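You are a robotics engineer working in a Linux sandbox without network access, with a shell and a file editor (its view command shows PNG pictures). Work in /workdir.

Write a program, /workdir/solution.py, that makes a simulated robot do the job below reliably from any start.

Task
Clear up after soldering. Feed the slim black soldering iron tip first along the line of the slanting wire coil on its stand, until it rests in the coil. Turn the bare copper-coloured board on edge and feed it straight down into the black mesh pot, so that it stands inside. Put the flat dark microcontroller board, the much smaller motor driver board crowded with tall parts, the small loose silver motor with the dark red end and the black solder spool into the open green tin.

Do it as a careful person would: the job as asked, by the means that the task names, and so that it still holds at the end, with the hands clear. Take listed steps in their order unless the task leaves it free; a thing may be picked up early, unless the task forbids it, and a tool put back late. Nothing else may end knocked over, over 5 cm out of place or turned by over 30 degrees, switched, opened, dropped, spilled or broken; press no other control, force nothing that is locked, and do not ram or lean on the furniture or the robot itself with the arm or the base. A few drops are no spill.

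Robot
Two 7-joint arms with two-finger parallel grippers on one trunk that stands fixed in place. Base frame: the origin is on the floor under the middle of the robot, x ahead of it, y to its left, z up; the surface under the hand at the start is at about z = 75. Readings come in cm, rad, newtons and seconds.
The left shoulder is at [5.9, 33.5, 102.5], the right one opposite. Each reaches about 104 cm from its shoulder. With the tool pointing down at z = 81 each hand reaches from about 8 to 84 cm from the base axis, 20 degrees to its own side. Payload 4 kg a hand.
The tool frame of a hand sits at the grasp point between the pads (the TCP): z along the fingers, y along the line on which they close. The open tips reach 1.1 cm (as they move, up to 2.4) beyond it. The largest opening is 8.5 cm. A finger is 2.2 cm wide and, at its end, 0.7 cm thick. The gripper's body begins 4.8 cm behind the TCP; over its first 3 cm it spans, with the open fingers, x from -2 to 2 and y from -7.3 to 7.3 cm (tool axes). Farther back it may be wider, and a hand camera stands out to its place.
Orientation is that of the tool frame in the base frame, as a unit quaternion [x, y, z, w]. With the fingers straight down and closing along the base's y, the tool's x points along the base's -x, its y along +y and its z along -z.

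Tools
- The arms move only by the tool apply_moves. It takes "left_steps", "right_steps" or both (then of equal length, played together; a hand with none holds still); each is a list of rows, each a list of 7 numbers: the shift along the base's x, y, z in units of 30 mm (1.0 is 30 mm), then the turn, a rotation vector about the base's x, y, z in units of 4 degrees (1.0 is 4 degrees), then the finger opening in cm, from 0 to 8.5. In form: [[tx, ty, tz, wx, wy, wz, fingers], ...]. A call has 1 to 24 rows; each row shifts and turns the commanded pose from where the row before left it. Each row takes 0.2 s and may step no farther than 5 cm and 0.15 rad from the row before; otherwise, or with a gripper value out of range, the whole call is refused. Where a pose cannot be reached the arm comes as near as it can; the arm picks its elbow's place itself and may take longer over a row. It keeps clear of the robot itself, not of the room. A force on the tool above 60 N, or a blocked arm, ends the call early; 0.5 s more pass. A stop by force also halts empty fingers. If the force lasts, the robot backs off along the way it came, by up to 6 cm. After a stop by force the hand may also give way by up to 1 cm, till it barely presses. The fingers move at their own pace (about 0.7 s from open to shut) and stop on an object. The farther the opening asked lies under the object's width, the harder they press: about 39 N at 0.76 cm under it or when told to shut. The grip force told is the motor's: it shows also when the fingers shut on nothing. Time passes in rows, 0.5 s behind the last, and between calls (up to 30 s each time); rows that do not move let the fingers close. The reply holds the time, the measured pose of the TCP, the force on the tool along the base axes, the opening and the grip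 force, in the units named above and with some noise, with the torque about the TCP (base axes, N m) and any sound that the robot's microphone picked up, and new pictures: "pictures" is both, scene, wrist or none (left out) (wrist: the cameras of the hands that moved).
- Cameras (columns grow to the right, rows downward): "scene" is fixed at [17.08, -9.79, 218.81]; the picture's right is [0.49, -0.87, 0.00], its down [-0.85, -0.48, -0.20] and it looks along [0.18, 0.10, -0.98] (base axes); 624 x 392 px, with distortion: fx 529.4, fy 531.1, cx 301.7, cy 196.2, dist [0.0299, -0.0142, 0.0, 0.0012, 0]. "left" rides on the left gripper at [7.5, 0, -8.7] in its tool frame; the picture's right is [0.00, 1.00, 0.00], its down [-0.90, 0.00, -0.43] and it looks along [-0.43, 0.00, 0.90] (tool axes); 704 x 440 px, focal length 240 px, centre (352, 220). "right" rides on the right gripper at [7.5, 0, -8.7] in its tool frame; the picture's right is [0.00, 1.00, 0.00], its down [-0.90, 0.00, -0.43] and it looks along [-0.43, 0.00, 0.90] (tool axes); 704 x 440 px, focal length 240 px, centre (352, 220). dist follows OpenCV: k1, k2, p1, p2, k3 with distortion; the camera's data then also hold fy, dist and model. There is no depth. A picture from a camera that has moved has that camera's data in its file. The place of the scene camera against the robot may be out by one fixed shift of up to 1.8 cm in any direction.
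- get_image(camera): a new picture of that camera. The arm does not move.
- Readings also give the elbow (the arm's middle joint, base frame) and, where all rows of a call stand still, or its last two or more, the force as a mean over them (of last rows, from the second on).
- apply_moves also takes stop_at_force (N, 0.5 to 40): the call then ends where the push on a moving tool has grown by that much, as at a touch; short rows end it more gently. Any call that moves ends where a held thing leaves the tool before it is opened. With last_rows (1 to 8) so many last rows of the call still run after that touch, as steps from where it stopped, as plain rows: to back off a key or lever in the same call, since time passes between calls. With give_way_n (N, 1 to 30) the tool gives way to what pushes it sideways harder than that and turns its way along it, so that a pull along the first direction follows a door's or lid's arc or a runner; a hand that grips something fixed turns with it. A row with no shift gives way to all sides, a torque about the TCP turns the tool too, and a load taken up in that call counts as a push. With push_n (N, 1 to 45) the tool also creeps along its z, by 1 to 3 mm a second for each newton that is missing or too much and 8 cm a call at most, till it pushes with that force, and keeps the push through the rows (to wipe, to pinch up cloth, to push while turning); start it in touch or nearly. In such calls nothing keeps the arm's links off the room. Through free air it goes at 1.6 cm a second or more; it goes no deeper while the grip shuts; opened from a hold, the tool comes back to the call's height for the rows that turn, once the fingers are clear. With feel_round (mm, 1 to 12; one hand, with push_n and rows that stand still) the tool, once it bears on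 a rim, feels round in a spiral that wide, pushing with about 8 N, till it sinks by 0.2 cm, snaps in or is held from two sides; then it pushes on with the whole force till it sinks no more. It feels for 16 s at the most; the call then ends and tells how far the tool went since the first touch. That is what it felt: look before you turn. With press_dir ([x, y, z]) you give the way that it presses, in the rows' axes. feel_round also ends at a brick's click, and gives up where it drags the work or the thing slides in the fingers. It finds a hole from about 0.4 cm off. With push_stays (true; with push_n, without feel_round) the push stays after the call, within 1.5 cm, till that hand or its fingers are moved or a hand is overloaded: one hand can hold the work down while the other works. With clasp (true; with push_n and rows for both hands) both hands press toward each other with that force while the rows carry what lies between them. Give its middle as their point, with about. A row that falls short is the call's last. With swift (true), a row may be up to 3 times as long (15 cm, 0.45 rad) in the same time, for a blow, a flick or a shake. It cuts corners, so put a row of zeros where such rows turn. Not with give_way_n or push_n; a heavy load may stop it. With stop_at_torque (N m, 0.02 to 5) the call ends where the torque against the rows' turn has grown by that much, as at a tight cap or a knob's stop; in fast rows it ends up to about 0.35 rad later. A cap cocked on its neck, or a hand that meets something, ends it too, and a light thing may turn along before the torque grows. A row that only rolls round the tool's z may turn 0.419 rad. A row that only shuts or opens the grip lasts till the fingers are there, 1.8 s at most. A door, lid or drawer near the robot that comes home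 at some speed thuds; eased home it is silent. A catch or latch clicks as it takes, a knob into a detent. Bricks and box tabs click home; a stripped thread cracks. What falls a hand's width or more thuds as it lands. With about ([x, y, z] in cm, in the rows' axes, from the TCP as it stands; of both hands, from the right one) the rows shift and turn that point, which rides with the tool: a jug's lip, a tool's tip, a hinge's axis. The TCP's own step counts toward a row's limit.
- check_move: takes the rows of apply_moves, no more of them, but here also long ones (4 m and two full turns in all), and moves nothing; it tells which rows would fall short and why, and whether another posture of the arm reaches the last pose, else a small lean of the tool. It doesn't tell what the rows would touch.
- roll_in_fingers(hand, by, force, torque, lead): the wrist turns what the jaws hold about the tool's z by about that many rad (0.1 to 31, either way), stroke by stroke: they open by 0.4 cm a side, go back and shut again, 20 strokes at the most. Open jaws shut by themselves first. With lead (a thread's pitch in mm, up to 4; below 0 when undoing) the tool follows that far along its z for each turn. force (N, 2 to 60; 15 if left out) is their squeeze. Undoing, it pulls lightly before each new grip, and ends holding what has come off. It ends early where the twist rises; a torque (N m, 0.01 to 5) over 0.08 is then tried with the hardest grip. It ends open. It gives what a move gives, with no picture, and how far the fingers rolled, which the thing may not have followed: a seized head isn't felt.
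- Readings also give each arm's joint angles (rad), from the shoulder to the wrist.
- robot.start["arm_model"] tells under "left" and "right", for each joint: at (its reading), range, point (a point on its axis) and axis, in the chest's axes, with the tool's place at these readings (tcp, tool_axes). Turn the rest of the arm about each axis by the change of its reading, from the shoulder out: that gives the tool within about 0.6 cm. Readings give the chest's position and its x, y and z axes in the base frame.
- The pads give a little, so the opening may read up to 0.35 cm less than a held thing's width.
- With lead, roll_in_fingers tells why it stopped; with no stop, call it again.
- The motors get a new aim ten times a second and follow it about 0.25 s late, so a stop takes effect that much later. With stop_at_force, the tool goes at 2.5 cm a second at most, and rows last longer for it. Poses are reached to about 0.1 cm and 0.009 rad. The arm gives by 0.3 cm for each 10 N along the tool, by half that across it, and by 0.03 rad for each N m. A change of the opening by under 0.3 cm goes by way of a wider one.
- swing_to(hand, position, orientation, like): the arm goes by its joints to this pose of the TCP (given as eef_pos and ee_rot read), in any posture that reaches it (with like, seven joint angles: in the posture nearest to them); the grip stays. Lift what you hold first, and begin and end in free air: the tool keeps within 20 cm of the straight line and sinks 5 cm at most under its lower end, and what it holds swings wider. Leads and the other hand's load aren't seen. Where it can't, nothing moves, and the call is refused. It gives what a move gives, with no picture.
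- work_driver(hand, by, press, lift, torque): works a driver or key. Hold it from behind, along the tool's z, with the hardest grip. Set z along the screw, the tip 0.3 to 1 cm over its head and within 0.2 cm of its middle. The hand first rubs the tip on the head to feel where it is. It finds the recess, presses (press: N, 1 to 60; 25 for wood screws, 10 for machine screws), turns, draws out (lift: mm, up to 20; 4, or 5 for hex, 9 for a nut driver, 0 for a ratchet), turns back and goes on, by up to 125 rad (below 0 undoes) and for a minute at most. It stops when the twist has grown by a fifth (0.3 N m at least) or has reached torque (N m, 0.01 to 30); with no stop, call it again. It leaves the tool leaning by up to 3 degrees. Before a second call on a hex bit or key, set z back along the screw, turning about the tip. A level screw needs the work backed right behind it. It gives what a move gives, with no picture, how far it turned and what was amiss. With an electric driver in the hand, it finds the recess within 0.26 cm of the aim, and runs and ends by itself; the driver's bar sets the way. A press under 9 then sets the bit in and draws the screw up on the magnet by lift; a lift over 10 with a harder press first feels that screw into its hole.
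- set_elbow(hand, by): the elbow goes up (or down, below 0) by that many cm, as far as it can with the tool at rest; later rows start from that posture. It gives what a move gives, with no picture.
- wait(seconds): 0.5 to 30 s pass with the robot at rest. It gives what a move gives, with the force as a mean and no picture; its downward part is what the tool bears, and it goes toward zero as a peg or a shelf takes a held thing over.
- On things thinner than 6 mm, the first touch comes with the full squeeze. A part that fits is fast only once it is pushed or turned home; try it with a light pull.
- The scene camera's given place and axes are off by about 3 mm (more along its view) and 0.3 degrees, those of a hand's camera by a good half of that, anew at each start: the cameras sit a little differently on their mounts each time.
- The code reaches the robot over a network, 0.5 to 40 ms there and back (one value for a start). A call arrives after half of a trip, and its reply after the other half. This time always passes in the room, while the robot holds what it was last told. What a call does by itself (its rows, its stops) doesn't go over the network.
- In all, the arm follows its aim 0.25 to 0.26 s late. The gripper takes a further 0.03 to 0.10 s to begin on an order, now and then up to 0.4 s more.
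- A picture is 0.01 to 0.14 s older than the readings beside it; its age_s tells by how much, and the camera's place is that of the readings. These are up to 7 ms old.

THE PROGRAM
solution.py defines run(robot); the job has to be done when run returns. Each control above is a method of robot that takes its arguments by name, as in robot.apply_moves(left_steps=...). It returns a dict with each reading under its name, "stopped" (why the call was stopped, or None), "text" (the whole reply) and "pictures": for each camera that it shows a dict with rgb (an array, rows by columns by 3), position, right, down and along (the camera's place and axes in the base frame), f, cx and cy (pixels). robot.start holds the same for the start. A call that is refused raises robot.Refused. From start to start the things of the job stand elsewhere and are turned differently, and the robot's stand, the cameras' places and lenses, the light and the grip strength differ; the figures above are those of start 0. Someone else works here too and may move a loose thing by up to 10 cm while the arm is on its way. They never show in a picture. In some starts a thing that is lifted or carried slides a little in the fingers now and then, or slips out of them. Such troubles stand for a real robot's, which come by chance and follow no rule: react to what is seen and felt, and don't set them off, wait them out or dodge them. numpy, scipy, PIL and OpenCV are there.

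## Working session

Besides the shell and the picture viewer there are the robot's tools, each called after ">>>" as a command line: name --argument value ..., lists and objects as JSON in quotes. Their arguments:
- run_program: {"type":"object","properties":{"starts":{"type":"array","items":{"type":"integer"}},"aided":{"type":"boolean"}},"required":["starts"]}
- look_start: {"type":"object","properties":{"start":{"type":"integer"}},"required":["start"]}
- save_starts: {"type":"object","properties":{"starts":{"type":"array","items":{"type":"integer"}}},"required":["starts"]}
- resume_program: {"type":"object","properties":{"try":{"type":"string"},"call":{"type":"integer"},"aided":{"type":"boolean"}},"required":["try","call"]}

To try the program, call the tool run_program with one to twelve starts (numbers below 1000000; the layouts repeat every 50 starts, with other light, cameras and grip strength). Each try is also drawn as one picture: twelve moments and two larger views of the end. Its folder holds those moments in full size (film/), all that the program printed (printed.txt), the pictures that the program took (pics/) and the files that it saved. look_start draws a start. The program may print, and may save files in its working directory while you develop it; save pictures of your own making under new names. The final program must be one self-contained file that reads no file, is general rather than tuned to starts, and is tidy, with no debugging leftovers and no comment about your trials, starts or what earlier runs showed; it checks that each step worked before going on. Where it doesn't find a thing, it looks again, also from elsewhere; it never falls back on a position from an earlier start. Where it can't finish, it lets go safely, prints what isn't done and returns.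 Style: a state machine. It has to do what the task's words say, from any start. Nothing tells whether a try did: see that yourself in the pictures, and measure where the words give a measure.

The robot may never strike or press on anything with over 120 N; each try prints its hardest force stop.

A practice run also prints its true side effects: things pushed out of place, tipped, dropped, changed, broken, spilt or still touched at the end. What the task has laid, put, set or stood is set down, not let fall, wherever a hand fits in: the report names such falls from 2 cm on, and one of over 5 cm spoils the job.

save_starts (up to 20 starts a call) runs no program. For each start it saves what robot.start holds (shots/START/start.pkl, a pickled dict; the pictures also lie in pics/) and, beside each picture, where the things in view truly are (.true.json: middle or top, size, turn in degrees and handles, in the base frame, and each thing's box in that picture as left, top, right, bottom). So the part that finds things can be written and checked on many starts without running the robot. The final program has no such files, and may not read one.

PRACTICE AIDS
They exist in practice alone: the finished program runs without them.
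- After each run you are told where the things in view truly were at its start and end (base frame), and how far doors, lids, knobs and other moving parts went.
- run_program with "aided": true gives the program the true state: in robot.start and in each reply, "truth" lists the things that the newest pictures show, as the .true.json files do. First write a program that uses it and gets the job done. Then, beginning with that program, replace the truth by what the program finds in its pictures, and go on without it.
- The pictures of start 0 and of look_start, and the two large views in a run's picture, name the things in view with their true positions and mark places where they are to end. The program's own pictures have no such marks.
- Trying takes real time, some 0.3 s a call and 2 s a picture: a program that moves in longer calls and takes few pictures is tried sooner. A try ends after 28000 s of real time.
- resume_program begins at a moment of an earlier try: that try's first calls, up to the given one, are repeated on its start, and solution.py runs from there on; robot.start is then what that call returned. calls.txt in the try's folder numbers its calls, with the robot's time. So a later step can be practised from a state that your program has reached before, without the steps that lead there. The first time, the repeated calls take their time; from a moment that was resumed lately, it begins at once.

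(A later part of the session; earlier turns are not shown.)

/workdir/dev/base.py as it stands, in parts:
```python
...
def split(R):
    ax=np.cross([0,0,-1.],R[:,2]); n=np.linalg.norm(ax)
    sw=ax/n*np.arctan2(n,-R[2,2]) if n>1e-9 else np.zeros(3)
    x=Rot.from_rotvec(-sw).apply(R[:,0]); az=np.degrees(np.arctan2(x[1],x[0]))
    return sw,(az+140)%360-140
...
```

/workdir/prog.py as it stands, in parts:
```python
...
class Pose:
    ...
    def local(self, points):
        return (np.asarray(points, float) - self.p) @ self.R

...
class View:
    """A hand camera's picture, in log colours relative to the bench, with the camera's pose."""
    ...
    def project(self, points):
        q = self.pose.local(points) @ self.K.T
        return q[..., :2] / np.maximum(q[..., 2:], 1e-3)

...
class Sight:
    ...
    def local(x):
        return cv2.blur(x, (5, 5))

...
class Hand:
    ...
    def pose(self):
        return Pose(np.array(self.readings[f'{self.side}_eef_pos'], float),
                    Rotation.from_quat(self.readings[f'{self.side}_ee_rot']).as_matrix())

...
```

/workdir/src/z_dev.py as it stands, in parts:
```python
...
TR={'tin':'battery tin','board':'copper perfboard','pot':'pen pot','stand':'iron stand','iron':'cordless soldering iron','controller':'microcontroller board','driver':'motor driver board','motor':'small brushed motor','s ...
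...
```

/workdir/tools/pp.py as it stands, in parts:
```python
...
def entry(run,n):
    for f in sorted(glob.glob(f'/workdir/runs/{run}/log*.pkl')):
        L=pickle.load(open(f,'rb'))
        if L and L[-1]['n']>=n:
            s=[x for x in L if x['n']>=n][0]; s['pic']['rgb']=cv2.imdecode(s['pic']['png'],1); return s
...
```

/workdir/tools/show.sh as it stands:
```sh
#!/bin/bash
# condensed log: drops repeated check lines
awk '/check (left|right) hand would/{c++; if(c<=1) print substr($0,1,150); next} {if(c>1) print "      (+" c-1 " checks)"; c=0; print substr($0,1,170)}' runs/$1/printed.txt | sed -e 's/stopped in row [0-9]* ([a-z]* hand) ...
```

```bash
cd /workdir; grep -n "TRUTH small brushed\|left the fingers" runs/026_start*/printed.txt | head -20; ls runs/026_start1 runs/026_start3; cat tools/eye.py | head -40
```

```text
runs/026_start1/printed.txt:75:   TRUTH small brushed motor [66.6, 18.5, 76.6] -> [66.6, 18.9, 76.5] -94.0 22
runs/026_start3/printed.txt:313:   TRUTH small brushed motor [65.9, 22.0, 76.2] -> [66.0, 21.6, 76.1] 90.0 22
runs/026_start4/printed.txt:92:   TRUTH small brushed motor [48.2, 25.6, 76.6] -> [47.9, 25.6, 76.5] 0.0 22
runs/026_start5/printed.txt:288:controller: the controller left the fingers
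runs/026_start5/printed.txt:348:motor: the motor left the fingers
runs/026_start5/printed.txt:426:spool: the spool left the fingers
runs/026_start5/printed.txt:436:spool: the spool left the fingers
runs/026_start1:
calls.txt
clutter.pkl
film
film.png
log00.pkl
log01.pkl
log02.pkl
log03.pkl
log04.pkl
log05.pkl
pics
printed.txt
snaps.pkl
solution.py

runs/026_start3:
calls.txt
clutter.pkl
film
film.png
log00.pkl
log01.pkl
log02.pkl
log03.pkl
log04.pkl
log05.pkl
pics
printed.txt
snaps.pkl
solution.py
import numpy as np,time,sys,os,pickle
from tools.dat import *
from prog import *
TR={'tin':'battery tin','board':'copper perfboard','pot':'pen pot','stand':'iron stand','iron':'cordless soldering iron','controller':'microcontroller board','driver':'motor driver board','motor':'small brushed motor','spool':'solder spool'}
def tpose(T,n):
    t=T[TR[n]]; return t['centre'][0],t['centre'][1],t['yaw']+(90 if n=='iron' else 0)
def err(m,T):
    x,y,a=tpose(T,m.model.name); return np.hypot(m.pose.p[0]-x,m.pose.p[1]-y),(wrap(m.pose.yaw-a,m.model.period) if m.model.period else 0)
I=Pose(np.zeros(3))
np.set_printoptions(precision=2,suppress=True,linewidth=200)
def load_in(s): return s['load'] and Load(MODELS[s['load'][0]],Pose(*s['load'][1:3]),s['load'][3])
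def view(s,L):
    last=[x for x in L if x['cam']==s['cam']][-1]
    return View(s['pic'],Pose(*last['mount']),last['colour'],s['width'],load_in(s))
_log=log
def log(run):
    L=_log(run)
    if 'mount' not in L[0]:
        for cam in ('left','right'):
            M=[s for s in L if s['cam']==cam]
            for s in M: s['width']=float(np.clip(s['rd'][cam+'_grip_width'],0,8.5)); s['load']=None; s['mount']=(np.zeros(3),np.eye(3))
            col=bench_colour([View(s['pic'],I,np.full(3,40.),s['width']) for s in M if s['tag']=='survey'])
            for s in M: s['colour']=col
    return L
```

```bash
cd /workdir; tools/show.sh 026_start5 | sed -n '270,440p' | cut -c1-150
```

```text
   [1365] HELD controller off [0.06 0.02 6.13] -0.1 w 4.33 z 81.1
   [1365] 2486.6 left stopped in row 10 (left hand): the held thing left the tool; p[45.6, -3.57, 83.33] F[0.5, 0.3, 0.4] w4.33
controller: the controller left the fingers
[1365] recover controller/controller t=2486.6 cpu=631
[1366] find_lost controller/controller t=2488.5 cpu=631
   [1379] spot r3 v2 controller#5 0.71 seen 0.99 [45.99 -3.84 75.  ] 62 err [-0.01 -0.04] 0.2
[1379] move_aside controller/controller t=2500.8 cpu=642
   [1382] spot r2.5 v1 controller#5 0.76 seen 0.97 [45.98 -3.8  75.  ] 62 err [-0.02 -0.  ] -0.1
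   [1385] spot r2.5 v1 controller#5 0.70 seen 0.96 [45.99 -3.73 75.  ] 61 err [-0.01  0.07] -0.8
   [1391] fingers left 4.30 w5.56 g41.3 F[-0.4, -0.7, 1.7] p[45.76 -3.62 77.19] z[-0.   -0.01 -1.  ] az-28
   [1392] HELD controller off [-0.    0.05 -0.01] 0.4 w 5.56 z 81.3
   [1396] 2533.2 left STOP p[45.82, -3.84, 77.24] F[-0.2, 0.2, -1.1] w5.56
   [1397] fingers left 6.16 w6.11 g0.0 F[0.0, 0.5, -0.5] p[45.82 -3.84 77.24] z[ 0.01 -0.01 -1.  ] az-30
   [1401] spot r2.5 v1 controller#5 0.71 seen 0.97 [46.02 -4.04 75.  ] 60 err [ 0.02 -0.04] -0.7
controller: no grasp has room
[1401] recover controller/controller t=2538.1 cpu=652
[1402] move_aside controller/controller t=2547.7 cpu=659
   [1405] spot r2.5 v1 controller#5 0.77 seen 0.97 [45.99 -3.96 75.  ] 61 err [-0.01  0.04] -0.2
   [1408] spot r2.5 v1 controller#5 0.69 seen 0.96 [46.08 -3.94 75.  ] 60 err [0.08 0.06] -0.7
   [1413] fingers left 4.30 w5.53 g42.0 F[0.8, 0.3, 2.0] p[45.93 -3.76 77.31] z[ 0. -0. -1.] az-30
   [1414] HELD controller off [0.07 0.04 0.04] -0.2 w 5.53 z 81.1
   [1419] 2575.4 left STOP p[45.88, -3.93, 77.29] F[0.5, -1.0, -0.6] w5.53
   [1420] fingers left 6.13 w6.17 g0.2 F[0.5, 0.0, 0.8] p[45.8  -3.87 77.29] z[-0. -0. -1.] az-30
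   [1424] spot r2.5 v1 controller#5 0.70 seen 0.97 [46.03 -4.   75.  ] 61 err [ 0.03 -0.  ] -0.0
controller: no grasp has room
[1424] recover controller/controller t=2580.5 cpu=668
[1425] move_aside controller/controller t=2590.5 cpu=676
   [1428] spot r2.5 v1 controller#5 0.76 seen 0.97 [46.02 -4.   75.  ] 61 err [0.02 0.  ] -0.1
   [1431] spot r2.5 v1 controller#5 0.68 seen 0.96 [46.05 -3.9  75.  ] 61 err [0.05 0.1 ] -0.5
   [1437] fingers left 4.30 w5.54 g42.1 F[0.7, 0.4, 2.8] p[45.77 -3.73 77.19] z[-0.   -0.01 -1.  ] az-29
   [1438] HELD controller off [ 0.07 -0.01  0.3 ] 1.3 w 5.49 z 81.2
   [1442] 2617.8 left STOP p[45.77, -3.79, 77.61] F[-0.5, 0.3, 0.8] w5.49
   [1443] fingers left 6.09 w6.06 g0.0 F[0.7, -1.1, -0.4] p[45.77 -3.79 77.6 ] z[-0.   -0.02 -1.  ] az-30
   [1447] spot r2.5 v1 controller#5 0.65 seen 0.97 [46.08 -3.97 75.  ] 60 err [-0.02  0.03] -0.3
controller: no grasp has room
[1447] recover controller/controller t=2622.7 cpu=685
[1448] move_aside controller/controller t=2632.2 cpu=692
   [1451] spot r2.5 v1 controller#5 0.75 seen 0.97 [46.06 -3.93 75.  ] 60 err [-0.04  0.07] 0.3
   [1454] spot r2.5 v1 controller#5 0.66 seen 0.96 [46.07 -3.87 75.  ] 59 err [-0.03  0.13] -1.2
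   [1461] fingers left 4.30 w5.56 g41.7 F[-0.7, -0.1, 2.5] p[45.86 -3.75 77.19] z[-0.  0. -1.] az-31
   [1462] HELD controller off [0.04 0.04 0.04] 0.8 w 5.56 z 81.2
   [1468] 2663.4 left STOP p[45.76, -3.93, 77.2] F[0.3, 0.1, 0.9] w5.56
   [1469] fingers left 6.16 w6.2 g0.1 F[-0.7, -0.4, -0.4] p[45.75 -3.93 77.2 ] z[-0. -0. -1.] az-30
   [1473] spot r2.5 v1 controller#5 0.70 seen 0.97 [46.04 -4.17 75.  ] 61 err [0.04 0.03] -0.2
controller: no grasp has room
[1473] recover controller/controller t=2668.2 cpu=702
[1474] move_aside controller/controller t=2678.4 cpu=710
   [1477] spot r2.5 v1 controller#5 0.75 seen 0.97 [46.   -4.13 75.  ] 61 err [0.   0.07] -0.1
   [1480] spot r2.5 v1 controller#5 0.69 seen 0.96 [46.07 -4.1  75.  ] 60 err [0.07 0.1 ] -1.0
   [1486] fingers left 4.30 w5.59 g42.1 F[-0.5, -0.8, 0.8] p[45.77 -3.86 77.06] z[-0. -0. -1.] az-30
   [1487] HELD controller off [ 0.02  0.04 -0.06] 0.0 w 5.59 z 81.2
   [1491] 2706.5 left STOP p[45.65, -3.8, 77.05] F[0.3, 0.9, 0.8] w5.59
   [1492] fingers left 6.19 w6.2 g0.0 F[-0.8, -0.3, 0.3] p[45.65 -3.8  77.06] z[-0. -0. -1.] az-30
   [1496] spot r2.5 v1 controller#5 0.71 seen 0.97 [46.03 -4.03 75.  ] 59 err [ 0.03 -0.03] -0.5
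controller: no grasp has room
[1496] recover controller/controller t=2711.3 cpu=719
[1497] move_aside motor/motor t=2721.5 cpu=726
   [1500] spot r2.5 v1 motor#7 0.73 seen 0.97 [46.98 39.92 75.  ] 66 err [-0.02  0.12] 1.5
   [1503] spot r2.5 v1 motor#7 0.80 seen 0.97 [47.02 39.86 75.  ] 65 err [0.02 0.06] 1.5
   [1508] fingers left 1.10 w2.2 g41.9 F[0.1, 0.2, 0.1] p[46.46 41.15 78.55] z[ 0.2  -0.47 -0.86] az-29
   [1509] HELD motor off [-1.22 -1.47  6.1 ] 90.0 w 1.07 z 81.3
   [1509] 2744.8 left stopped in row 11 (left hand): the held thing left the tool; p[45.05, 44.59, 84.85] F[0.5, 0.2, -0.2] w1.07
motor: the motor left the fingers
[1509] recover motor/motor t=2744.8 cpu=727
[1510] find_lost motor/motor t=2746.7 cpu=727
   [1523] spot r3 v2 motor#7 0.30 seen 0.99 [47.41 42.24 75.  ] 100 err [0.81 0.14] 66.5
   [1599] spot r3 v2 motor#7 0.27 seen 0.99 [47.77 41.92 75.  ] 80 err [ 1.17 -0.18] 47.3
   [1600] check left hand would fall short: row 6, 7 (row 6: joint 1 at its end (1 is at the shoulder); short by 15.9 cm and 0.0 rad; another posture 
      (+18 checks)
   [1625] spot r3 v2 motor#7 0.28 seen 0.98 [82.57 68.26 75.  ] -35 err [35.97 26.16] -68.4
motor: no clear way for the left hand
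[1625] recover motor/motor t=2844.2 cpu=742
motor: no clear way for the left hand
[1625] recover motor/motor t=2844.2 cpu=743
motor: no clear way for the left hand
[1625] recover motor/motor t=2844.2 cpu=744
motor: no clear way for the left hand
[1625] recover motor/motor t=2844.2 cpu=745
motor: no clear way for the left hand
[1625] recover motor/motor t=2844.2 cpu=746
motor: no clear way for the left hand
[1625] recover motor/motor t=2844.2 cpu=747
motor: no clear way for the left hand
[1625] recover motor/motor t=2844.2 cpu=748
motor: no clear way for the left hand
[1625] recover motor/motor t=2844.2 cpu=749
[1625] move_aside spool/spool t=2844.2 cpu=751
   [1629] spot r2.5 v1 spool#8 0.87 seen 0.97 [53.85 36.87 75.  ] 5 err [ 0.05 -0.03] 0.2
   [1632] spot r2.5 v1 spool#8 0.85 seen 0.96 [53.83 36.84 75.  ] 3 err [ 0.03 -0.06] -0.1
   [1638] fingers left 3.10 w4.29 g41.6 F[-0.5, 0.3, 0.4] p[53.81 36.87 77.7 ] z[ 0.  0. -1.] az-85
   [1639] HELD spool off [-0.06  0.05 -0.04] 0.0 w 4.29 z 81.4
   [1643] 2885.1 left STOP p[52.02, 34.09, 77.67] F[-0.3, 0.0, 0.1] w4.29
   [1644] fingers left 4.89 w4.88 g0.0 F[-0.5, 1.0, -0.8] p[52.03 34.09 77.67] z[ 0. -0. -1.] az-90
   [1648] spot r2.5 v1 spool#8 0.90 seen 0.97 [52.04 34.12 75.  ] 6 err [0.04 0.02] 0.0
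spool: no grasp has room
[1648] recover spool/spool t=2890.2 cpu=756
[1649] move_aside spool/spool t=2894.2 cpu=758
   [1652] spot r2.5 v1 spool#8 0.89 seen 0.97 [52.05 34.18 75.  ] 7 err [0.05 0.08] -0.5
   [1655] spot r2.5 v1 spool#8 0.85 seen 0.96 [52.11 34.14 75.  ] 3 err [0.11 0.04] 0.0
   [1661] fingers left 3.10 w4.33 g41.8 F[0.2, -0.5, 0.1] p[52.13 34.1  77.78] z[ 0. -0. -1.] az15
   [1662] HELD spool off [-0.04 -0.02 -0.  ] -0.1 w 4.33 z 81.3
   [1666] 2919.4 left STOP p[51.97, 33.89, 77.79] F[-0.3, -0.2, 0.6] w4.33
   [1667] fingers left 4.93 w4.96 g0.1 F[-0.5, 0.2, -0.3] p[51.97 33.89 77.79] z[ 0. -0. -1.] az15
   [1671] spot r2.5 v1 spool#8 0.91 seen 0.97 [51.95 33.91 75.  ] 1 err [0.05 0.01] 0.4
spool: no grasp has room
[1671] recover spool/spool t=2924.3 cpu=762
[1672] move_aside spool/spool t=2928.2 cpu=764
   [1675] spot r2.5 v1 spool#8 0.87 seen 0.97 [51.95 33.91 75.  ] -0 err [0.05 0.01] -0.2
   [1678] spot r2.5 v1 spool#8 0.84 seen 0.96 [51.92 33.87 75.  ] -1 err [ 0.02 -0.03] 0.1
   [1687] fingers left 3.10 w4.36 g41.8 F[0.5, 0.0, -0.7] p[51.9  33.93 77.76] z[-0.   -0.01 -1.  ] az-60
   [1688] HELD spool off [-0.06  0.03  0.05] 0.5 w 4.36 z 81.2
   [1692] 2955.7 left STOP p[51.91, 34.01, 77.78] F[0.1, 0.3, 0.7] w4.36
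   [1693] fingers left 4.96 w5.03 g0.0 F[0.2, -0.8, 0.8] p[51.91 34.01 77.79] z[-0.   -0.01 -1.  ] az-60
   [1697] spot r2.5 v1 spool#8 0.90 seen 0.97 [51.95 33.98 75.  ] 2 err [ 0.05 -0.02] -0.3
spool: no grasp has room
[1697] recover spool/spool t=2960.7 cpu=767
[1698] move_aside spool/spool t=2965.0 cpu=769
   [1701] spot r2.5 v1 spool#8 0.86 seen 0.97 [51.96 33.98 75.  ] 4 err [ 0.06 -0.02] 0.3
   [1704] spot r2.5 v1 spool#8 0.85 seen 0.96 [51.97 33.95 75.  ] 3 err [ 0.07 -0.05] -0.0
   [1707] fingers left 3.10 w4.33 g42.0 F[0.6, -0.4, 0.7] p[51.96 33.93 77.74] z[ 0.  0. -1.] az-60
   [1708] HELD spool off [-0.03 -0.    0.05] 0.0 w 4.33 z 81.2
   [1711] HELD spool off [-0.2  -0.45  1.6 ] 0.0 w 3.12 z 76.6
   [1711] 2982.1 left STOP p[52.11, 33.98, 79.34] F[0.7, 0.1, 2.5] w3.12
spool: the spool left the fingers
[1711] recover spool/spool t=2982.1 cpu=770
[1712] find_lost spool/spool t=2983.8 cpu=770
   [1725] spot r3 v2 spool#8 0.91 seen 0.99 [52.23 34.29 75.  ] -3 err [ 0.03 -0.01] 0.5
[1725] move_aside spool/spool t=2999.4 cpu=773
   [1728] spot r2.5 v1 spool#8 0.89 seen 0.97 [52.21 34.35 75.  ] 10 err [0.01 0.05] 0.3
   [1731] spot r2.5 v1 spool#8 0.82 seen 0.96 [52.27 34.27 75.  ] 3 err [ 0.07 -0.03] -0.1
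   [1736] fingers left 3.10 w4.28 g42.0 F[-0.3, 0.3, 0.5] p[52.37 34.29 77.88] z[ 0. -0. -1.] az-2
   [1737] HELD spool off [-0.34 -0.2   6.21] -0.1 w 3.12 z 81.2
   [1737] 3016.0 left stopped in row 10 (left hand): the held thing left the tool; p[52.41, 34.38, 84.09] F[0.4, -0.4, -0.4] w3.12
spool: the spool left the fingers
[1737] recover spool/spool t=3016.0 cpu=773
[1738] find_lost spool/spool t=3017.7 cpu=773
   [1751] spot r3 v2 spool#8 0.91 seen 0.99 [52.04 34.58 75.  ] 4 err [ 0.04 -0.02] -0.5
[1751] move_aside spool/spool t=3029.5 cpu=777
   [1754] spot r2.5 v1 spool#8 0.90 seen 0.97 [52.03 34.63 75.  ] 10 err [0.03 0.03] -0.1
   [1757] spot r2.5 v1 spool#8 0.83 seen 0.96 [52.05 34.63 75.  ] 4 err [0.05 0.03] 0.2
   [1763] fingers left 3.10 w4.32 g41.9 F[0.4, 0.5, 0.2] p[52.05 34.62 77.69] z[ 0.  0. -1.] az3
   [1764] HELD spool off [-0.08 -0.05  0.03] -0.0 w 4.32 z 81.4
   [1768] 3053.2 left STOP p[51.99, 34.06, 77.67] F[0.2, -0.3, 0.4] w4.32
   [1769] fingers left 4.92 w4.96 g0.0 F[-0.1, -0.3, -0.6] p[51.99 34.06 77.67] z[-0.  0. -1.] az0
   [1773] spot r2.5 v1 spool#8 0.91 seen 0.97 [51.91 34.05 75.  ] 2 err [ 0.01 -0.05] 0.3
spool: no grasp has room
[1773] recover spool/spool t=3058.0 cpu=780
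[1774] move_aside spool/spool t=3062.0 cpu=782
   [1777] spot r2.5 v1 spool#8 0.87 seen 0.97 [51.95 34.06 75.  ] 10 err [ 0.05 -0.04] -0.4
   [1780] spot r2.5 v1 spool#8 0.85 seen 0.96 [51.97 34.03 75.  ] 7 err [ 0.07 -0.07] 0.4
   [1785] fingers left 3.10 w4.31 g41.7 F[0.1, -0.3, 0.1] p[51.91 34.03 77.8 ] z[ 0. -0. -1.] az-60
   [1786] HELD spool off [ 0.04  0.   -0.03] 0.0 w 4.31 z 81.3
   [1790] 3084.7 left STOP p[52.0, 34.16, 77.81] F[-0.1, -0.3, -0.2] w4.31
   [1791] fingers left 4.91 w4.94 g0.2 F[0.1, 0.0, -0.3] p[52.   34.16 77.81] z[ 0. -0. -1.] az-60
   [1795] spot r2.5 v1 spool#8 0.91 seen 0.97 [52.01 34.15 75.  ] 0 err [0.01 0.05] 0.5
spool: no grasp has room
[1795] recover spool/spool t=3089.5 cpu=785
[1796] move_aside spool/spool t=3093.8 cpu=787
   [1799] spot r2.5 v1 spool#8 0.90 seen 0.97 [52.04 34.23 75.  ] -2 err [0.04 0.13] -0.1
   [1802] spot r2.5 v1 spool#8 0.86 seen 0.96 [52.03 34.21 75.  ] -3 err [0.03 0.11] 0.2
   [1809] fingers left 3.10 w4.31 g42.0 F[-0.3, 0.5, 1.0] p[51.98 34.25 77.75] z[-0.  0. -1.] az15
   [1810] HELD spool off [0.   0.06 0.01] 0.0 w 4.31 z 81.3
   [1814] 3119.2 left STOP p[52.01, 33.95, 77.76] F[-0.4, -0.5, -0.6] w4.31
   [1815] fingers left 4.91 w4.89 g0.1 F[-0.2, 0.6, -0.1] p[52.01 33.95 77.76] z[-0.  0. -1.] az15
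   [1819] spot r2.5 v1 spool#8 0.92 seen 0.97 [52.   33.97 75.  ] 7 err [-0.   -0.03] 0.1
spool: no grasp has room
[1819] recover spool/spool t=3124.3 cpu=791
[1820] move_aside spool/spool t=3128.9 cpu=794
   [1823] spot r2.5 v1 spool#8 0.87 seen 0.97 [52.02 33.97 75.  ] 4 err [ 0.02 -0.03] 0.4
   [1826] spot r2.5 v1 spool#8 0.85 seen 0.96 [52.05 33.93 75.  ] 2 err [ 0.05 -0.07] 0.2
   [1832] fingers left 3.10 w4.33 g41.7 F[-0.5, -0.3, 0.3] p[52.05 33.88 77.7 ] z[ 0. -0. -1.] az-60
```

```bash
cd /workdir; cat > tools/zoom.py <<'EOF'
# python3 -m tools.zoom NAME HALF RUN:n,n ... : close crops round a thing's true place
from tools.eye import *
from tools.pp import entry
name,half=sys.argv[1],float(sys.argv[2]); ims=[]
for a in sys.argv[3:]:
    r,ns=a.split(':')
    for n in ns.split(','):
        s=entry(r,int(n)); v=View(s['pic'],Pose(*s['mount']),s['colour'],s['width']); t=s['truth'][TR[name]]; c=np.array(t['centre'])
        u=v.project(c); k=240/v.pose.local(c)[2]*half; M=np.array([[170/k,0,170-u[0]*170/k],[0,170/k,170-u[1]*170/k]])
        im=cv2.warpAffine((np.clip(s['pic']['rgb']/255.,0,1)**0.6*255).astype(np.uint8)[:,:,::-1],M,(340,340),flags=cv2.INTER_CUBIC)
        cv2.putText(im,f"{s['n']} {t['centre']} {t['yaw']} {t.get('tilt')}",(2,12),0,0.42,(0,255,255)); ims.append(im)
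while len(ims)%4: ims.append(ims[0]*0)
cv2.imwrite('v/zoom.png',np.vstack([np.hstack(ims[i:i+4]) for i in range(0,len(ims),4)]))
EOF
python3 -m tools.zoom motor 4 026_start5:1499,1502,1513,1515,1517,1520,1523,1596
```

```text
(no output)
```

View /workdir/v/zoom.png

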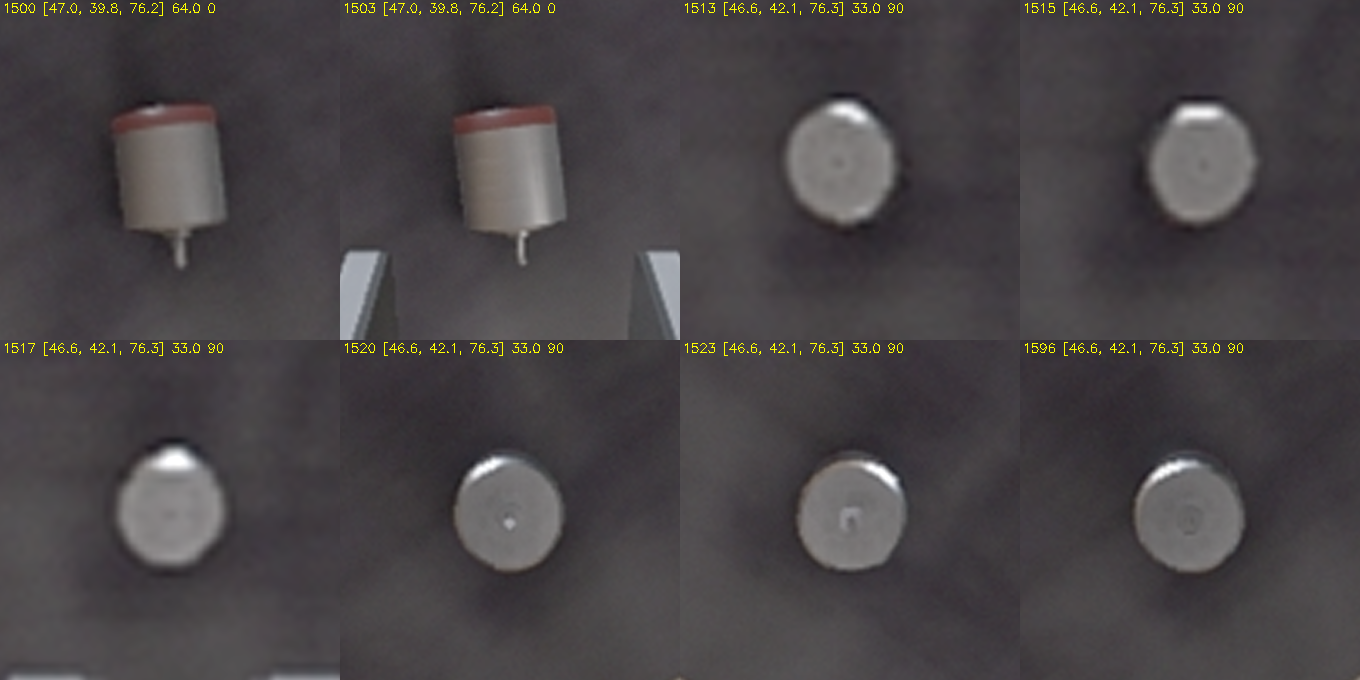

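>>> run_program --starts '[52,62,80,84,87,72,57,58]' --aided true

```text
start 52: the program did not end by itself; ended at 68 s after 72 calls; force stops 0; side effects: none; picture: runs/027_start52/film.png
truly, at the start (base frame, cm): cordless soldering iron middle [38.8, -8.8, 75.6], turned -90.0 degrees; iron stand coil top [57.0, -6.0, 76.2], turned -90.0 degrees; copper perfboard middle [52.7, -24.1, 75.1], turned -107.0 degrees; pen pot top [39.1, -47.6, 75.4], turned 168.0 degrees; microcontroller board middle [46.4, -0.7, 75.7], turned -123.0 degrees; battery tin top [46.8, 22.3, 75.4], turned 130.0 degrees; motor driver board middle [56.8, 3.9, 76.4], turned 168.0 degrees; small brushed motor middle [40.3, 49.3, 76.2], turned -19.0 degrees; solder spool middle [53.5, 52.3, 76.7], turned -167.0 degrees; iron stand middle [57.0, -8.0, 78.2], turned -90.0 degrees; anticlockwise propeller middle [63.9, 58.5, 98.0], turned -90.0 degrees; front left motor middle [63.9, 58.5, 94.8], turned to 0.0 degrees (shut 0.0, open 360.0); data cable middle [67.6, -16.2, 75.3]; iron power switch middle [35.8, -8.0, 75.3], slid to 0.0 (shut 0.0, open 0.6); battery tin middle [46.8, 22.3, 77.5], turned 130.0 degrees; clockwise propeller middle [84.1, 33.4, 98.0], turned -90.0 degrees
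truly, at the end (base frame, cm): cordless soldering iron middle [38.8, -8.8, 75.6], turned -90.0 degrees; iron stand coil top [57.0, -6.0, 76.2], turned -90.0 degrees; copper perfboard middle [52.7, -24.1, 75.1], turned -107.0 degrees; pen pot top [39.1, -47.6, 75.4], turned 168.0 degrees; microcontroller board middle [46.4, -0.7, 75.7], turned -123.0 degrees; battery tin top [46.8, 22.3, 75.4], turned 130.0 degrees; motor driver board middle [56.8, 3.9, 76.4], turned 168.0 degrees; small brushed motor middle [40.3, 49.3, 76.2], turned -19.0 degrees; solder spool middle [53.5, 52.3, 76.7], turned -167.0 degrees; anticlockwise propeller middle [63.9, 58.5, 98.0], turned -90.0 degrees; front left motor middle [63.9, 58.5, 94.8], turned to 0.0 degrees (shut 0.0, open 360.0); iron stand middle [57.0, -8.0, 78.2], turned -90.0 degrees; usb plug middle [72.3, -11.2, 75.4], turned 17.0 degrees; data cable middle [67.6, -16.2, 75.3]; transmitter power switch middle [74.6, 13.9, 81.0], slid to 0.0 (shut 0.0, open 0.8); battery tin middle [46.8, 22.3, 77.5], turned 130.0 degrees
truly, parts that move: front left motor turns from 0 (shut) to 360 (open) degrees: 0 at the start, 0 to 0 on the way, 0 at the end; iron power switch slides from 0 (shut) to 6 (open) mm: 0 at the start, 0 to 0 on the way, 0 at the end; transmitter power switch slides from 0 (shut) to 8 (open) mm: 0 at the start, 0 to 0 on the way, 0 at the end; roll gimbal turns from 0 (shut) to 24 (open) degrees: -0 at the start, -0 to -0 on the way, -0 at the end; front right motor turns from 0 (shut) to 360 (open) degrees: -0 at the start, -0 to -0 on the way, -0 at the end; pitch stick turns from 0 (shut) to 24 (open) degrees: 0 at the start, 0 to 0 on the way, 0 at the end; right channel knob turns from 0 (shut) to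 270 (open) degrees: 0 at the start, 0 to 0 on the way, 0 at the end; sprung minus contact slides from 0 (shut) to 5 (open) mm: -0 at the start, -0 to -0 on the way, -0 at the end
[0] survey survey/None t=0.0 cpu=0

start 62: the program did not end by itself; ended at 74 s after 72 calls; force stops 0; side effects: none; picture: runs/027_start62/film.png
truly, at the start (base frame, cm): cordless soldering iron middle [38.8, -13.8, 75.6], turned -90.0 degrees; iron stand coil top [57.0, -11.0, 76.2], turned -90.0 degrees; copper perfboard middle [54.9, -30.1, 75.1], turned 21.0 degrees; pen pot top [55.8, -46.9, 75.4], turned 176.0 degrees; microcontroller board middle [38.3, 1.9, 75.7], turned 156.0 degrees; battery tin top [44.5, 18.0, 75.4], turned -138.0 degrees; motor driver board middle [59.2, 6.0, 76.4], turned 160.0 degrees; small brushed motor middle [51.4, 48.0, 76.2], turned 162.0 degrees; solder spool middle [52.8, 34.0, 76.7], turned -154.0 degrees; battery tin middle [44.5, 18.0, 77.5], turned -138.0 degrees; iron stand middle [57.0, -13.0, 78.2], turned -90.0 degrees; earphone splitter middle [66.6, 27.4, 75.3], turned 165.0 degrees; clockwise propeller middle [84.1, 28.4, 98.0], turned -90.0 degrees; front right motor middle [84.1, 28.4, 94.8], turned to -0.0 degrees (shut 0.0, open 360.0); anticlockwise propeller middle [63.9, 53.5, 98.0], turned -90.0 degrees; front left motor middle [63.9, 53.5, 94.8], turned to 0.0 degrees (shut 0.0, open 360.0)
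truly, at the end (base frame, cm): cordless soldering iron middle [38.8, -13.8, 75.6], turned -90.0 degrees; iron stand coil top [57.0, -11.0, 76.2], turned -90.0 degrees; copper perfboard middle [54.9, -30.1, 75.1], turned 21.0 degrees; pen pot top [55.8, -46.9, 75.4], turned 176.0 degrees; microcontroller board middle [38.3, 1.9, 75.7], turned 156.0 degrees; battery tin top [44.5, 18.0, 75.4], turned -138.0 degrees; motor driver board middle [59.2, 6.0, 76.4], turned 160.0 degrees; small brushed motor middle [51.4, 48.0, 76.2], turned 162.0 degrees; solder spool middle [52.8, 34.0, 76.7], turned -154.0 degrees; anticlockwise propeller middle [63.9, 53.5, 98.0], turned -90.0 degrees; front left motor middle [63.9, 53.5, 94.8], turned to 0.0 degrees (shut 0.0, open 360.0); iron stand middle [57.0, -13.0, 78.2], turned -90.0 degrees; transmitter power switch middle [74.6, 8.9, 81.0], slid to 0.0 (shut 0.0, open 0.8); round data plug middle [74.2, 3.2, 77.1], turned -14.0 degrees; pitch stick middle [82.8, 7.5, 82.2], turned to 0.0 degrees (shut 0.0, open 24.0); usb plug middle [72.3, -16.2, 75.4], turned 17.0 degrees
truly, parts that move: front right motor turns from 0 (shut) to 360 (open) degrees: -0 at the start, -0 to -0 on the way, -0 at the end; front left motor turns from 0 (shut) to 360 (open) degrees: 0 at the start, 0 to 0 on the way, 0 at the end; roll gimbal turns from 0 (shut) to 24 (open) degrees: -0 at the start, -0 to -0 on the way, -0 at the end; transmitter power switch slides from 0 (shut) to 8 (open) mm: 0 at the start, 0 to 0 on the way, 0 at the end; yaw trim slider slides from -8 (shut) to 8 (open) mm: -0 at the start, -0 to -0 on the way, -0 at the end; pitch stick turns from 0 (shut) to 24 (open) degrees: 0 at the start, 0 to 0 on the way, 0 at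 the end; kitchen scale tare button slides from 0 (shut) to 2 (open) mm: -0 at the start, -0 to -0 on the way, -0 at the end; sprung minus contact slides from 0 (shut) to 5 (open) mm: -0 at the start, -0 to -0 on the way, -0 at the end
[0] survey survey/None t=0.0 cpu=0

start 80: the program ran to its end; ended at 505 s after 315 calls; force stops 0; side effects: none; picture: runs/027_start80/film.png
truly, at the start (base frame, cm): cordless soldering iron middle [43.8, -3.8, 75.6], turned -90.0 degrees; iron stand coil top [62.0, -1.0, 76.2], turned -90.0 degrees; copper perfboard middle [51.1, 1.6, 75.1], turned 170.0 degrees; pen pot top [51.8, -14.7, 75.4], turned 155.0 degrees; microcontroller board middle [48.0, 10.0, 75.7], turned -90.0 degrees; battery tin top [46.4, 21.6, 75.4], turned -6.0 degrees; motor driver board middle [65.6, 6.0, 76.4], turned -89.0 degrees; small brushed motor middle [46.1, 34.9, 76.2], turned 136.0 degrees; solder spool middle [55.7, 57.3, 76.7], turned -132.0 degrees; battery tin middle [46.4, 21.6, 77.5], turned -6.0 degrees; pen pot middle [51.8, -14.7, 79.9], turned 155.0 degrees; iron stand middle [62.0, -3.0, 78.2], turned -90.0 degrees; anticlockwise propeller middle [68.9, 63.5, 98.0], turned -90.0 degrees; front left motor middle [68.9, 63.5, 94.8], turned to 0.0 degrees (shut 0.0, open 360.0)
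truly, at the end (base frame, cm): cordless soldering iron middle [61.9, -3.9, 81.1], turned 15.0 degrees; iron stand coil top [61.9, -0.2, 76.2], turned -90.0 degrees; copper perfboard middle [51.8, -16.5, 78.6], turned 179.0 degrees; pen pot top [51.8, -14.7, 75.4], turned 155.0 degrees; microcontroller board middle [49.5, 20.7, 76.1], turned -51.0 degrees; battery tin top [46.4, 21.6, 75.4], turned -6.0 degrees; motor driver board middle [43.8, 17.9, 76.8], turned -105.0 degrees; small brushed motor middle [45.4, 25.9, 76.5], turned -6.0 degrees; solder spool middle [40.8, 22.3, 77.1], turned 99.0 degrees; battery tin middle [46.4, 21.6, 77.5], turned -6.0 degrees; anticlockwise propeller middle [68.9, 63.5, 98.0], turned -90.0 degrees; pen pot middle [51.8, -14.7, 79.9], turned 155.0 degrees
truly, parts that move: front left motor turns from 0 (shut) to 360 (open) degrees: 0 at the start, 0 to 0 on the way, 0 at the end; transmitter power switch slides from 0 (shut) to 8 (open) mm: 0 at the start, 0 to 0 on the way, 0 at the end; yaw trim slider slides from -8 (shut) to 8 (open) mm: -0 at the start, -0 to -0 on the way, -0 at the end; roll trim slider slides from -8 (shut) to 8 (open) mm: -0 at the start, -0 to -0 on the way, -0 at the end; pitch stick turns from 0 (shut) to 24 (open) degrees: 0 at the start, 0 to 0 on the way, 0 at the end; roll gimbal turns from 0 (shut) to 24 (open) degrees: -0 at the start, -0 to -0 on the way, -0 at the end; kitchen scale tare button slides from 0 (shut) to 2 (open) mm: -0 at the start, -0 to -0 on the way, -0 at the end; sprung minus contact slides from 0 (shut) to 5 (open) mm: -0 at the start, -0 to -0 on the way, -0 at the end
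0.2, 3.6] p[65.67  6.54 78.01] z[ 0.02 -0.21 -0.98] az-85
   [270] HELD driver off [0.06 0.1  0.02] -0.0 w 1.94 z 81.2
[270] place_part driver/driver t=435.3 cpu=113
   [273] in_place tin True
   [275] 444.8 left stopped in row 9 (left hand): the force on the tool changed  p[44.02, 18.27, 78.43] F[-0.1, 0.5, 0.2] w1.94
   [276] fingers left 2.54 w2.52 g0.0 F[-0.1, -0.5, 0.0] p[44.02 18.29 78.43] z[-0.01 -0.21 -0.98] az-96
[277] check_part driver/driver t=448.9 cpu=113
   [280] spot r2.5 v1 tin#0 0.86 seen 0.97 [46.77 21.7  75.  ] 174 err [0.37 0.1 ] 0.0
   [280] spot r3.5 v1 driver#6 0.52 seen 0.97 [43.89 17.9  75.4 ] -107 err [ 0.09 -0.  ] -1.7
[280] take_part motor/motor t=450.2 cpu=115
   [284] spot r2.5 v1 motor#7 0.71 seen 0.97 [46.14 34.98 75.  ] 134 err [0.04 0.08] -1.5
   [287] spot r2.5 v1 motor#7 0.59 seen 0.96 [46.27 35.09 75.  ] 133 err [0.17 0.19] -2.9
   [294] fingers left 1.10 w2.39 g29.7 F[-0.2, 0.0, -0.4] p[46.27 35.11 77.56] z[ 0.01  0.   -1.  ] az43
   [295] HELD motor off [-0.23  0.    0.04] -0.2 w 2.39 z 81.3
[295] place_part motor/motor t=472.5 cpu=116
   [299] in_place tin True
   [302] 486.5 left stopped in row 8 (left hand): the force on the tool changed  p[45.84, 25.59, 77.95] F[0.5, 0.3, -0.5] w2.39
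   TRUTH small brushed motor [45.8, 25.9, 76.6] -> [45.4, 25.9, 76.5] -6.0 22
   [303] fingers left 2.99 w3.04 g0.0 F[-1.2, 0.4, 0.6] p[45.85 25.59 77.95] z[-0.01 -0.   -1.  ] az-96
[304] check_part motor/motor t=490.6 cpu=117
   [307] spot r2.5 v1 tin#0 0.83 seen 0.97 [46.78 21.69 75.  ] 174 err [0.38 0.09] 0.1
   [307] spot r3.5 v1 motor#7 0.46 seen 0.97 [45.71 25.73 75.4 ] -19 err [ 0.31 -0.17] -13.1
   [307] covered True
[307] review motor/motor t=491.7 cpu=118
   [310] spot r2.5 v1 tin#0 0.83 seen 0.97 [46.72 21.39 75.  ] 174 err [ 0.32 -0.21] -0.1
   [310] spot r3.5 v1 controller#5 0.41 seen 0.97 [49.58 20.65 75.4 ] -51 err [ 0.08 -0.05] -0.0
   [310] spot r3.5 v1 spool#8 0.65 seen 0.97 [40.88 22.29 75.4 ] 0 err [ 0.08 -0.01] 0.1
   [310] spot r3.5 v1 driver#6 0.49 seen 0.97 [43.9  17.94 75.4 ] -105 err [0.1  0.04] 0.0
   [310] spot r3.5 v1 motor#7 0.45 seen 0.97 [45.39 25.87 75.4 ] 2 err [-0.01 -0.03] 7.7
   [310] covered True
   [313] spot r12 v1 stand#3 0.77 seen 0.97 [61.99 -2.08 75.  ] -89 err [0.09 0.12] 0.6
   [313] shift handle [ 0.04 -0.12] 0.92
[313] finish motor/motor t=500.5 cpu=121
All done.
END copper perfboard [51.8, -16.5, 78.6] 179.0 77
END cordless soldering iron [61.9, -3.9, 81.1] 15.0 38
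setbacks {} done 6

start 84: the program ran to its end; ended at 769 s after 522 calls; force stops 0; side effects: none; picture: runs/027_start84/film.png
truly, at the start (base frame, cm): cordless soldering iron middle [43.8, -13.8, 75.6], turned -90.0 degrees; iron stand coil top [62.0, -11.0, 76.2], turned -90.0 degrees; copper perfboard middle [47.0, -41.6, 75.1], turned -49.0 degrees; microcontroller board middle [52.3, -0.6, 75.7], turned -58.0 degrees; battery tin top [46.6, 21.2, 75.4], turned 171.0 degrees; motor driver board middle [65.0, -22.5, 76.4], turned -93.0 degrees; small brushed motor middle [56.0, 37.1, 76.2], turned -129.0 degrees; solder spool middle [60.1, 44.8, 76.7], turned 38.0 degrees; battery tin middle [46.6, 21.2, 77.5], turned 171.0 degrees; earphone splitter middle [71.6, 27.4, 75.3], turned 165.0 degrees; iron power switch middle [40.8, -13.0, 75.3], slid to 0.0 (shut 0.0, open 0.6); pen pot middle [61.3, -45.7, 79.9], turned -30.0 degrees; transmitter power switch middle [79.6, 8.9, 81.0], slid to 0.0 (shut 0.0, open 0.8); iron stand middle [62.0, -13.0, 78.2], turned -90.0 degrees; anticlockwise propeller middle [68.9, 53.5, 98.0], turned -90.0 degrees; front left motor middle [68.9, 53.5, 94.8], turned to 0.0 degrees (shut 0.0, open 360.0)
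truly, at the end (base frame, cm): cordless soldering iron middle [62.0, -14.1, 81.1], turned 19.0 degrees; iron stand coil top [61.9, -10.3, 76.2], turned -89.0 degrees; copper perfboard middle [61.5, -47.4, 78.7], turned 0.0 degrees; pen pot top [61.3, -45.7, 75.4], turned -30.0 degrees; microcontroller board middle [51.0, 20.9, 76.1], turned -98.0 degrees; battery tin top [46.6, 21.2, 75.4], turned 171.0 degrees; motor driver board middle [44.5, 18.6, 76.8], turned -97.0 degrees; small brushed motor middle [44.4, 25.3, 76.5], turned 171.0 degrees; solder spool middle [40.9, 21.9, 77.1], turned 128.0 degrees; anticlockwise propeller middle [68.9, 53.5, 98.0], turned -90.0 degrees; front left motor middle [68.9, 53.5, 94.8], turned to 0.0 degrees (shut 0.0, open 360.0); pen pot middle [61.3, -45.7, 79.9], turned -30.0 degrees; battery tin middle [46.6, 21.2, 77.5], turned 171.0 degrees; iron power switch middle [61.2, -16.2, 83.2], slid to 0.0 (shut 0.0, open 0.6)
truly, parts that move: iron power switch slides from 0 (shut) to 6 (open) mm: 0 at the start, 0 to 0 on the way, 0 at the end; transmitter power switch slides from 0 (shut) to 8 (open) mm: 0 at the start, 0 to 0 on the way, 0 at the end; front left motor turns from 0 (shut) to 360 (open) degrees: 0 at the start, 0 to 0 on the way, 0 at the end; front right motor turns from 0 (shut) to 360 (open) degrees: -0 at the start, -0 to -0 on the way, -0 at the end; roll trim slider slides from -8 (shut) to 8 (open) mm: -0 at the start, -0 to -0 on the way, -0 at the end; yaw trim slider slides from -8 (shut) to 8 (open) mm: -0 at the start, -0 to -0 on the way, -0 at the end; pitch stick turns from 0 (shut) to 24 (open) degrees: 0 at the start, 0 to 0 on the way, 0 at the end; kitchen scale tare button slides from 0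 (shut) to 2 (open) mm: -0 at the start, -0 to -0 on the way, -0 at the end
 1.1, 0.8] p[ 64.74 -22.89  78.23] z[ 0.19  0.2  -0.96] az85
   [474] HELD driver off [ 0.09 -0.15 -0.12] 9.0 w 2.08 z 81.3
[474] place_part driver/driver t=692.1 cpu=134
   [478] in_place tin True
   [482] 708.7 right stopped in row 10 (right hand): the force on the tool change p[44.21, 18.05, 78.65] F[-0.3, 0.0, 0.7] w2.04
   [483] fingers right 2.64 w2.6 g0.1 F[0.2, -0.6, 0.2] p[44.21 18.05 78.65] z[ 0.21  0.18 -0.96] az80
[484] check_part driver/driver t=712.8 cpu=135
   [487] spot r2.5 v1 tin#0 0.88 seen 0.97 [46.74 21.12 75.  ] 171 err [ 0.14 -0.08] -0.3
   [487] spot r3.5 v1 driver#6 0.62 seen 0.97 [44.66 18.62 75.4 ] -103 err [0.16 0.02] -6.1
[487] take_part motor/motor t=714.1 cpu=137
   [492] spot r2.5 v1 motor#7 0.79 seen 0.97 [55.95 37.2  75.  ] -130 err [-0.05  0.1 ] -1.1
   [495] spot r2.5 v1 motor#7 0.71 seen 0.96 [55.93 37.17 75.  ] -129 err [-0.07  0.07] -0.4
   [503] fingers left 1.10 w2.39 g35.0 F[-0.2, 0.5, 1.1] p[55.98 37.19 77.65] z[ 0.  0. -1.] az-40
   [504] HELD motor off [ 0.04 -0.05  0.  ] 1.0 w 2.39 z 81.3
[504] place_part motor/motor t=738.7 cpu=138
   [507] in_place tin True
   [509] 747.7 left stopped in row 9 (left hand): the force on the tool changed  p[44.76, 25.22, 78.04] F[-0.3, -0.9, -0.1] w2.39
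   TRUTH small brushed motor [44.8, 25.2, 76.6] -> [44.4, 25.3, 76.5] 171.0 22
   [510] fingers left 2.99 w3.05 g0.0 F[-0.1, 0.4, 0.9] p[44.76 25.22 78.04] z[ 0.    0.01 -1.  ] az-99
[511] check_part motor/motor t=751.6 cpu=139
   [514] spot r2.5 v1 tin#0 0.86 seen 0.97 [46.73 21.38 75.  ] 171 err [0.13 0.18] 0.3
   [514] spot r3.5 v1 motor#7 0.65 seen 0.97 [44.4  25.33 75.4 ] 173 err [-0.    0.03] 1.8
[514] review motor/motor t=753.4 cpu=140
   [517] spot r2.5 v1 tin#0 0.86 seen 0.97 [46.75 21.38 75.  ] 171 err [0.15 0.18] 0.4
   [517] spot r3.5 v1 controller#5 0.52 seen 0.97 [51.13 20.91 75.4 ] -99 err [0.13 0.01] -0.6
   [517] spot r3.5 v1 spool#8 0.75 seen 0.97 [41.05 21.95 75.4 ] 5 err [0.15 0.05] -0.2
   [517] spot r3.5 v1 driver#6 0.39 seen 0.97 [44.59 18.62 75.4 ] -93 err [0.09 0.02] 4.4
   [517] covered True
   [517] spot r3.5 v1 motor#7 0.68 seen 0.97 [44.44 25.35 75.4 ] 172 err [0.04 0.05] 1.5
   [520] spot r12 v1 stand#3 0.80 seen 0.97 [ 61.99 -12.26  75.  ] -88 err [0.09 0.04] 0.6
   [520] shift handle [-0.04 -0.1 ] 0.84
[520] finish motor/motor t=763.0 cpu=143
All done.
END copper perfboard [61.5, -47.4, 78.7] 0.0 80
END cordless soldering iron [62.0, -14.1, 81.1] 19.0 38
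setbacks {'board': 1, 'spool': 3} done 6

start 87: the program ran to its end; ended at 536 s after 358 calls; force stops 0; side effects: none; picture: runs/027_start87/film.png
truly, at the start (base frame, cm): cordless soldering iron middle [48.8, -13.8, 75.6], turned -90.0 degrees; iron stand coil top [67.0, -11.0, 76.2], turned -90.0 degrees; copper perfboard middle [50.2, -31.1, 75.1], turned -24.0 degrees; pen pot top [64.3, -23.3, 75.4], turned -121.0 degrees; microcontroller board middle [54.4, -7.3, 75.7], turned 137.0 degrees; battery tin top [56.1, 15.2, 75.4], turned -68.0 degrees; motor driver board middle [69.3, 8.6, 76.4], turned 120.0 degrees; small brushed motor middle [64.6, 48.6, 76.2], turned -83.0 degrees; solder spool middle [47.4, 42.7, 76.7], turned 158.0 degrees; pen pot middle [64.3, -23.3, 79.9], turned -121.0 degrees; battery tin middle [56.1, 15.2, 77.5], turned -68.0 degrees; iron stand middle [67.0, -13.0, 78.2], turned -90.0 degrees
truly, at the end (base frame, cm): cordless soldering iron middle [67.0, -13.9, 81.1], turned 17.0 degrees; iron stand coil top [67.0, -10.2, 76.2], turned -89.0 degrees; copper perfboard middle [64.1, -21.6, 78.6], turned 15.0 degrees; pen pot top [64.3, -23.3, 75.4], turned -121.0 degrees; microcontroller board middle [57.8, 11.1, 76.1], turned 22.0 degrees; battery tin top [56.1, 15.2, 75.4], turned -68.0 degrees; motor driver board middle [52.0, 15.3, 76.8], turned -125.0 degrees; small brushed motor middle [59.4, 18.8, 76.5], turned -67.0 degrees; solder spool middle [54.2, 20.1, 77.1], turned 91.0 degrees; anticlockwise propeller middle [73.9, 53.5, 98.0], turned -90.0 degrees; front left motor middle [73.9, 53.5, 94.8], turned to 0.0 degrees (shut 0.0, open 360.0); pen pot middle [64.3, -23.3, 79.9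], turned -121.0 degrees; battery tin middle [56.1, 15.2, 77.5], turned -68.0 degrees; iron power switch middle [66.2, -16.0, 83.3], slid to 0.0 (shut 0.0, open 0.6)
truly, parts that move: front left motor turns from 0 (shut) to 360 (open) degrees: 0 at the start, 0 to 0 on the way, 0 at the end; front right motor turns from 0 (shut) to 360 (open) degrees: -0 at the start, -0 to -0 on the way, -0 at the end; transmitter power switch slides from 0 (shut) to 8 (open) mm: 0 at the start, 0 to 0 on the way, 0 at the end; roll trim slider slides from -8 (shut) to 8 (open) mm: -0 at the start, -0 to -0 on the way, -0 at the end; pitch stick turns from 0 (shut) to 24 (open) degrees: 0 at the start, 0 to 0 on the way, 0 at the end; sprung minus contact slides from 0 (shut) to 5 (open) mm: -0 at the start, -0 to -0 on the way, -0 at the end; iron power switch slides from 0 (shut) to 6 (open) mm: 0 at the start, 0 to 0 on the way, 0 at the end; roll gimbal turns from 0 (shut) to 24 (open) degrees: -0 at the start, -0 to -0 on the way, -0 at the end
3 0.06] -0.9
   [307] spot r2.5 v1 motor#7 0.65 seen 0.97 [64.62 48.59 75.  ] -85 err [ 0.02 -0.01] -1.5
   [314] fingers left 1.10 w2.3 g35.2 F[0.5, 0.4, 2.4] p[63.02 49.35 78.37] z[ 0.56 -0.29 -0.77] az-0
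   [315] HELD motor off [ 0.16 -0.08  0.09] 1.9 w 2.3 z 81.4
   [319] 483.9 left stopped in row 10 (left hand): the force on the tool changed p[52.49, 42.93, 78.41] F[-0.3, -0.2, 0.6] w2.3
   TRUTH small brushed motor [54.2, 42.0, 76.2] -> [54.2, 41.7, 76.1] -94.0 22
   [320] fingers left 2.90 w2.89 g0.1 F[0.2, 0.5, -0.3] p[52.48 42.94 78.39] z[ 0.54 -0.35 -0.77] az-6
   [324] spot r2.5 v1 motor#7 0.64 seen 0.97 [54.29 41.67 75.  ] -92 err [ 0.09 -0.03] 1.9
[324] take_part motor/motor t=490.0 cpu=116
   [327] spot r2.5 v1 motor#7 0.61 seen 0.97 [54.29 41.69 75.  ] -94 err [ 0.09 -0.01] -0.2
   [330] spot r2.5 v1 motor#7 0.53 seen 0.97 [54.25 41.71 75.  ] -93 err [0.05 0.01] 0.6
   [337] fingers left 1.10 w2.22 g36.1 F[-0.3, -0.5, 1.2] p[53.87 41.65 77.81] z[ 0.21 -0.01 -0.98] az-4
   [338] HELD motor off [-0.07 -0.03  0.13] 22.0 w 2.22 z 81.2
[338] place_part motor/motor t=506.4 cpu=117
   [340] HELD motor off [-0.1   0.03  0.47] 22.8 w 2.22 z 81.2
   [341] in_place tin True
   [345] 516.8 left stopped in row 7 (left hand): the force on the tool changed  p[59.06, 18.63, 78.62] F[-0.3, 0.0, 0.5] w2.22
   [346] fingers left 2.82 w2.82 g0.1 F[1.2, 0.5, 0.2] p[59.03 18.58 78.62] z[ 0.19  0.08 -0.98] az22
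[347] check_part motor/motor t=520.7 cpu=118
   [350] spot r2.5 v1 tin#0 0.84 seen 0.97 [55.95 15.25 75.  ] 112 err [-0.15  0.05] 0.3
   [350] spot r3.5 v1 motor#7 0.30 seen 0.97 [59.42 18.76 75.4 ] -65 err [ 0.02 -0.04] 1.7
   [350] covered True
[350] review motor/motor t=522.0 cpu=119
   [353] spot r2.5 v1 tin#0 0.83 seen 0.97 [56.14 15.35 75.  ] 112 err [0.04 0.15] 0.3
   [353] spot r3.5 v1 controller#5 0.63 seen 0.97 [57.87 11.1  75.4 ] 22 err [0.07 0.  ] 0.1
   [353] spot r3.5 v1 spool#8 0.74 seen 0.97 [54.21 20.21 75.4 ] 4 err [0.01 0.11] -0.2
   [353] spot r3.5 v1 driver#6 0.47 seen 0.97 [51.99 15.41 75.4 ] -124 err [-0.01  0.11] 0.6
   [353] spot r3.5 v1 motor#7 0.30 seen 0.97 [59.5  18.78 75.4 ] -69 err [ 0.1  -0.02] -1.6
   [353] covered True
   [356] spot r12 v1 stand#3 0.78 seen 0.97 [ 67.08 -12.12  75.  ] -88 err [0.08 0.08] 1.2
   [356] shift handle [-0.16  0.24] 0.76
[356] finish motor/motor t=530.1 cpu=123
All done.
END copper perfboard [64.1, -21.6, 78.6] 15.0 103
END cordless soldering iron [67.0, -13.9, 81.1] 17.0 38
setbacks {} done 6

start 72: the program ran to its end; ended at 768 s after 651 calls; force stops 0; side effects: driver board is still touched; picture: runs/027_start72/film.png
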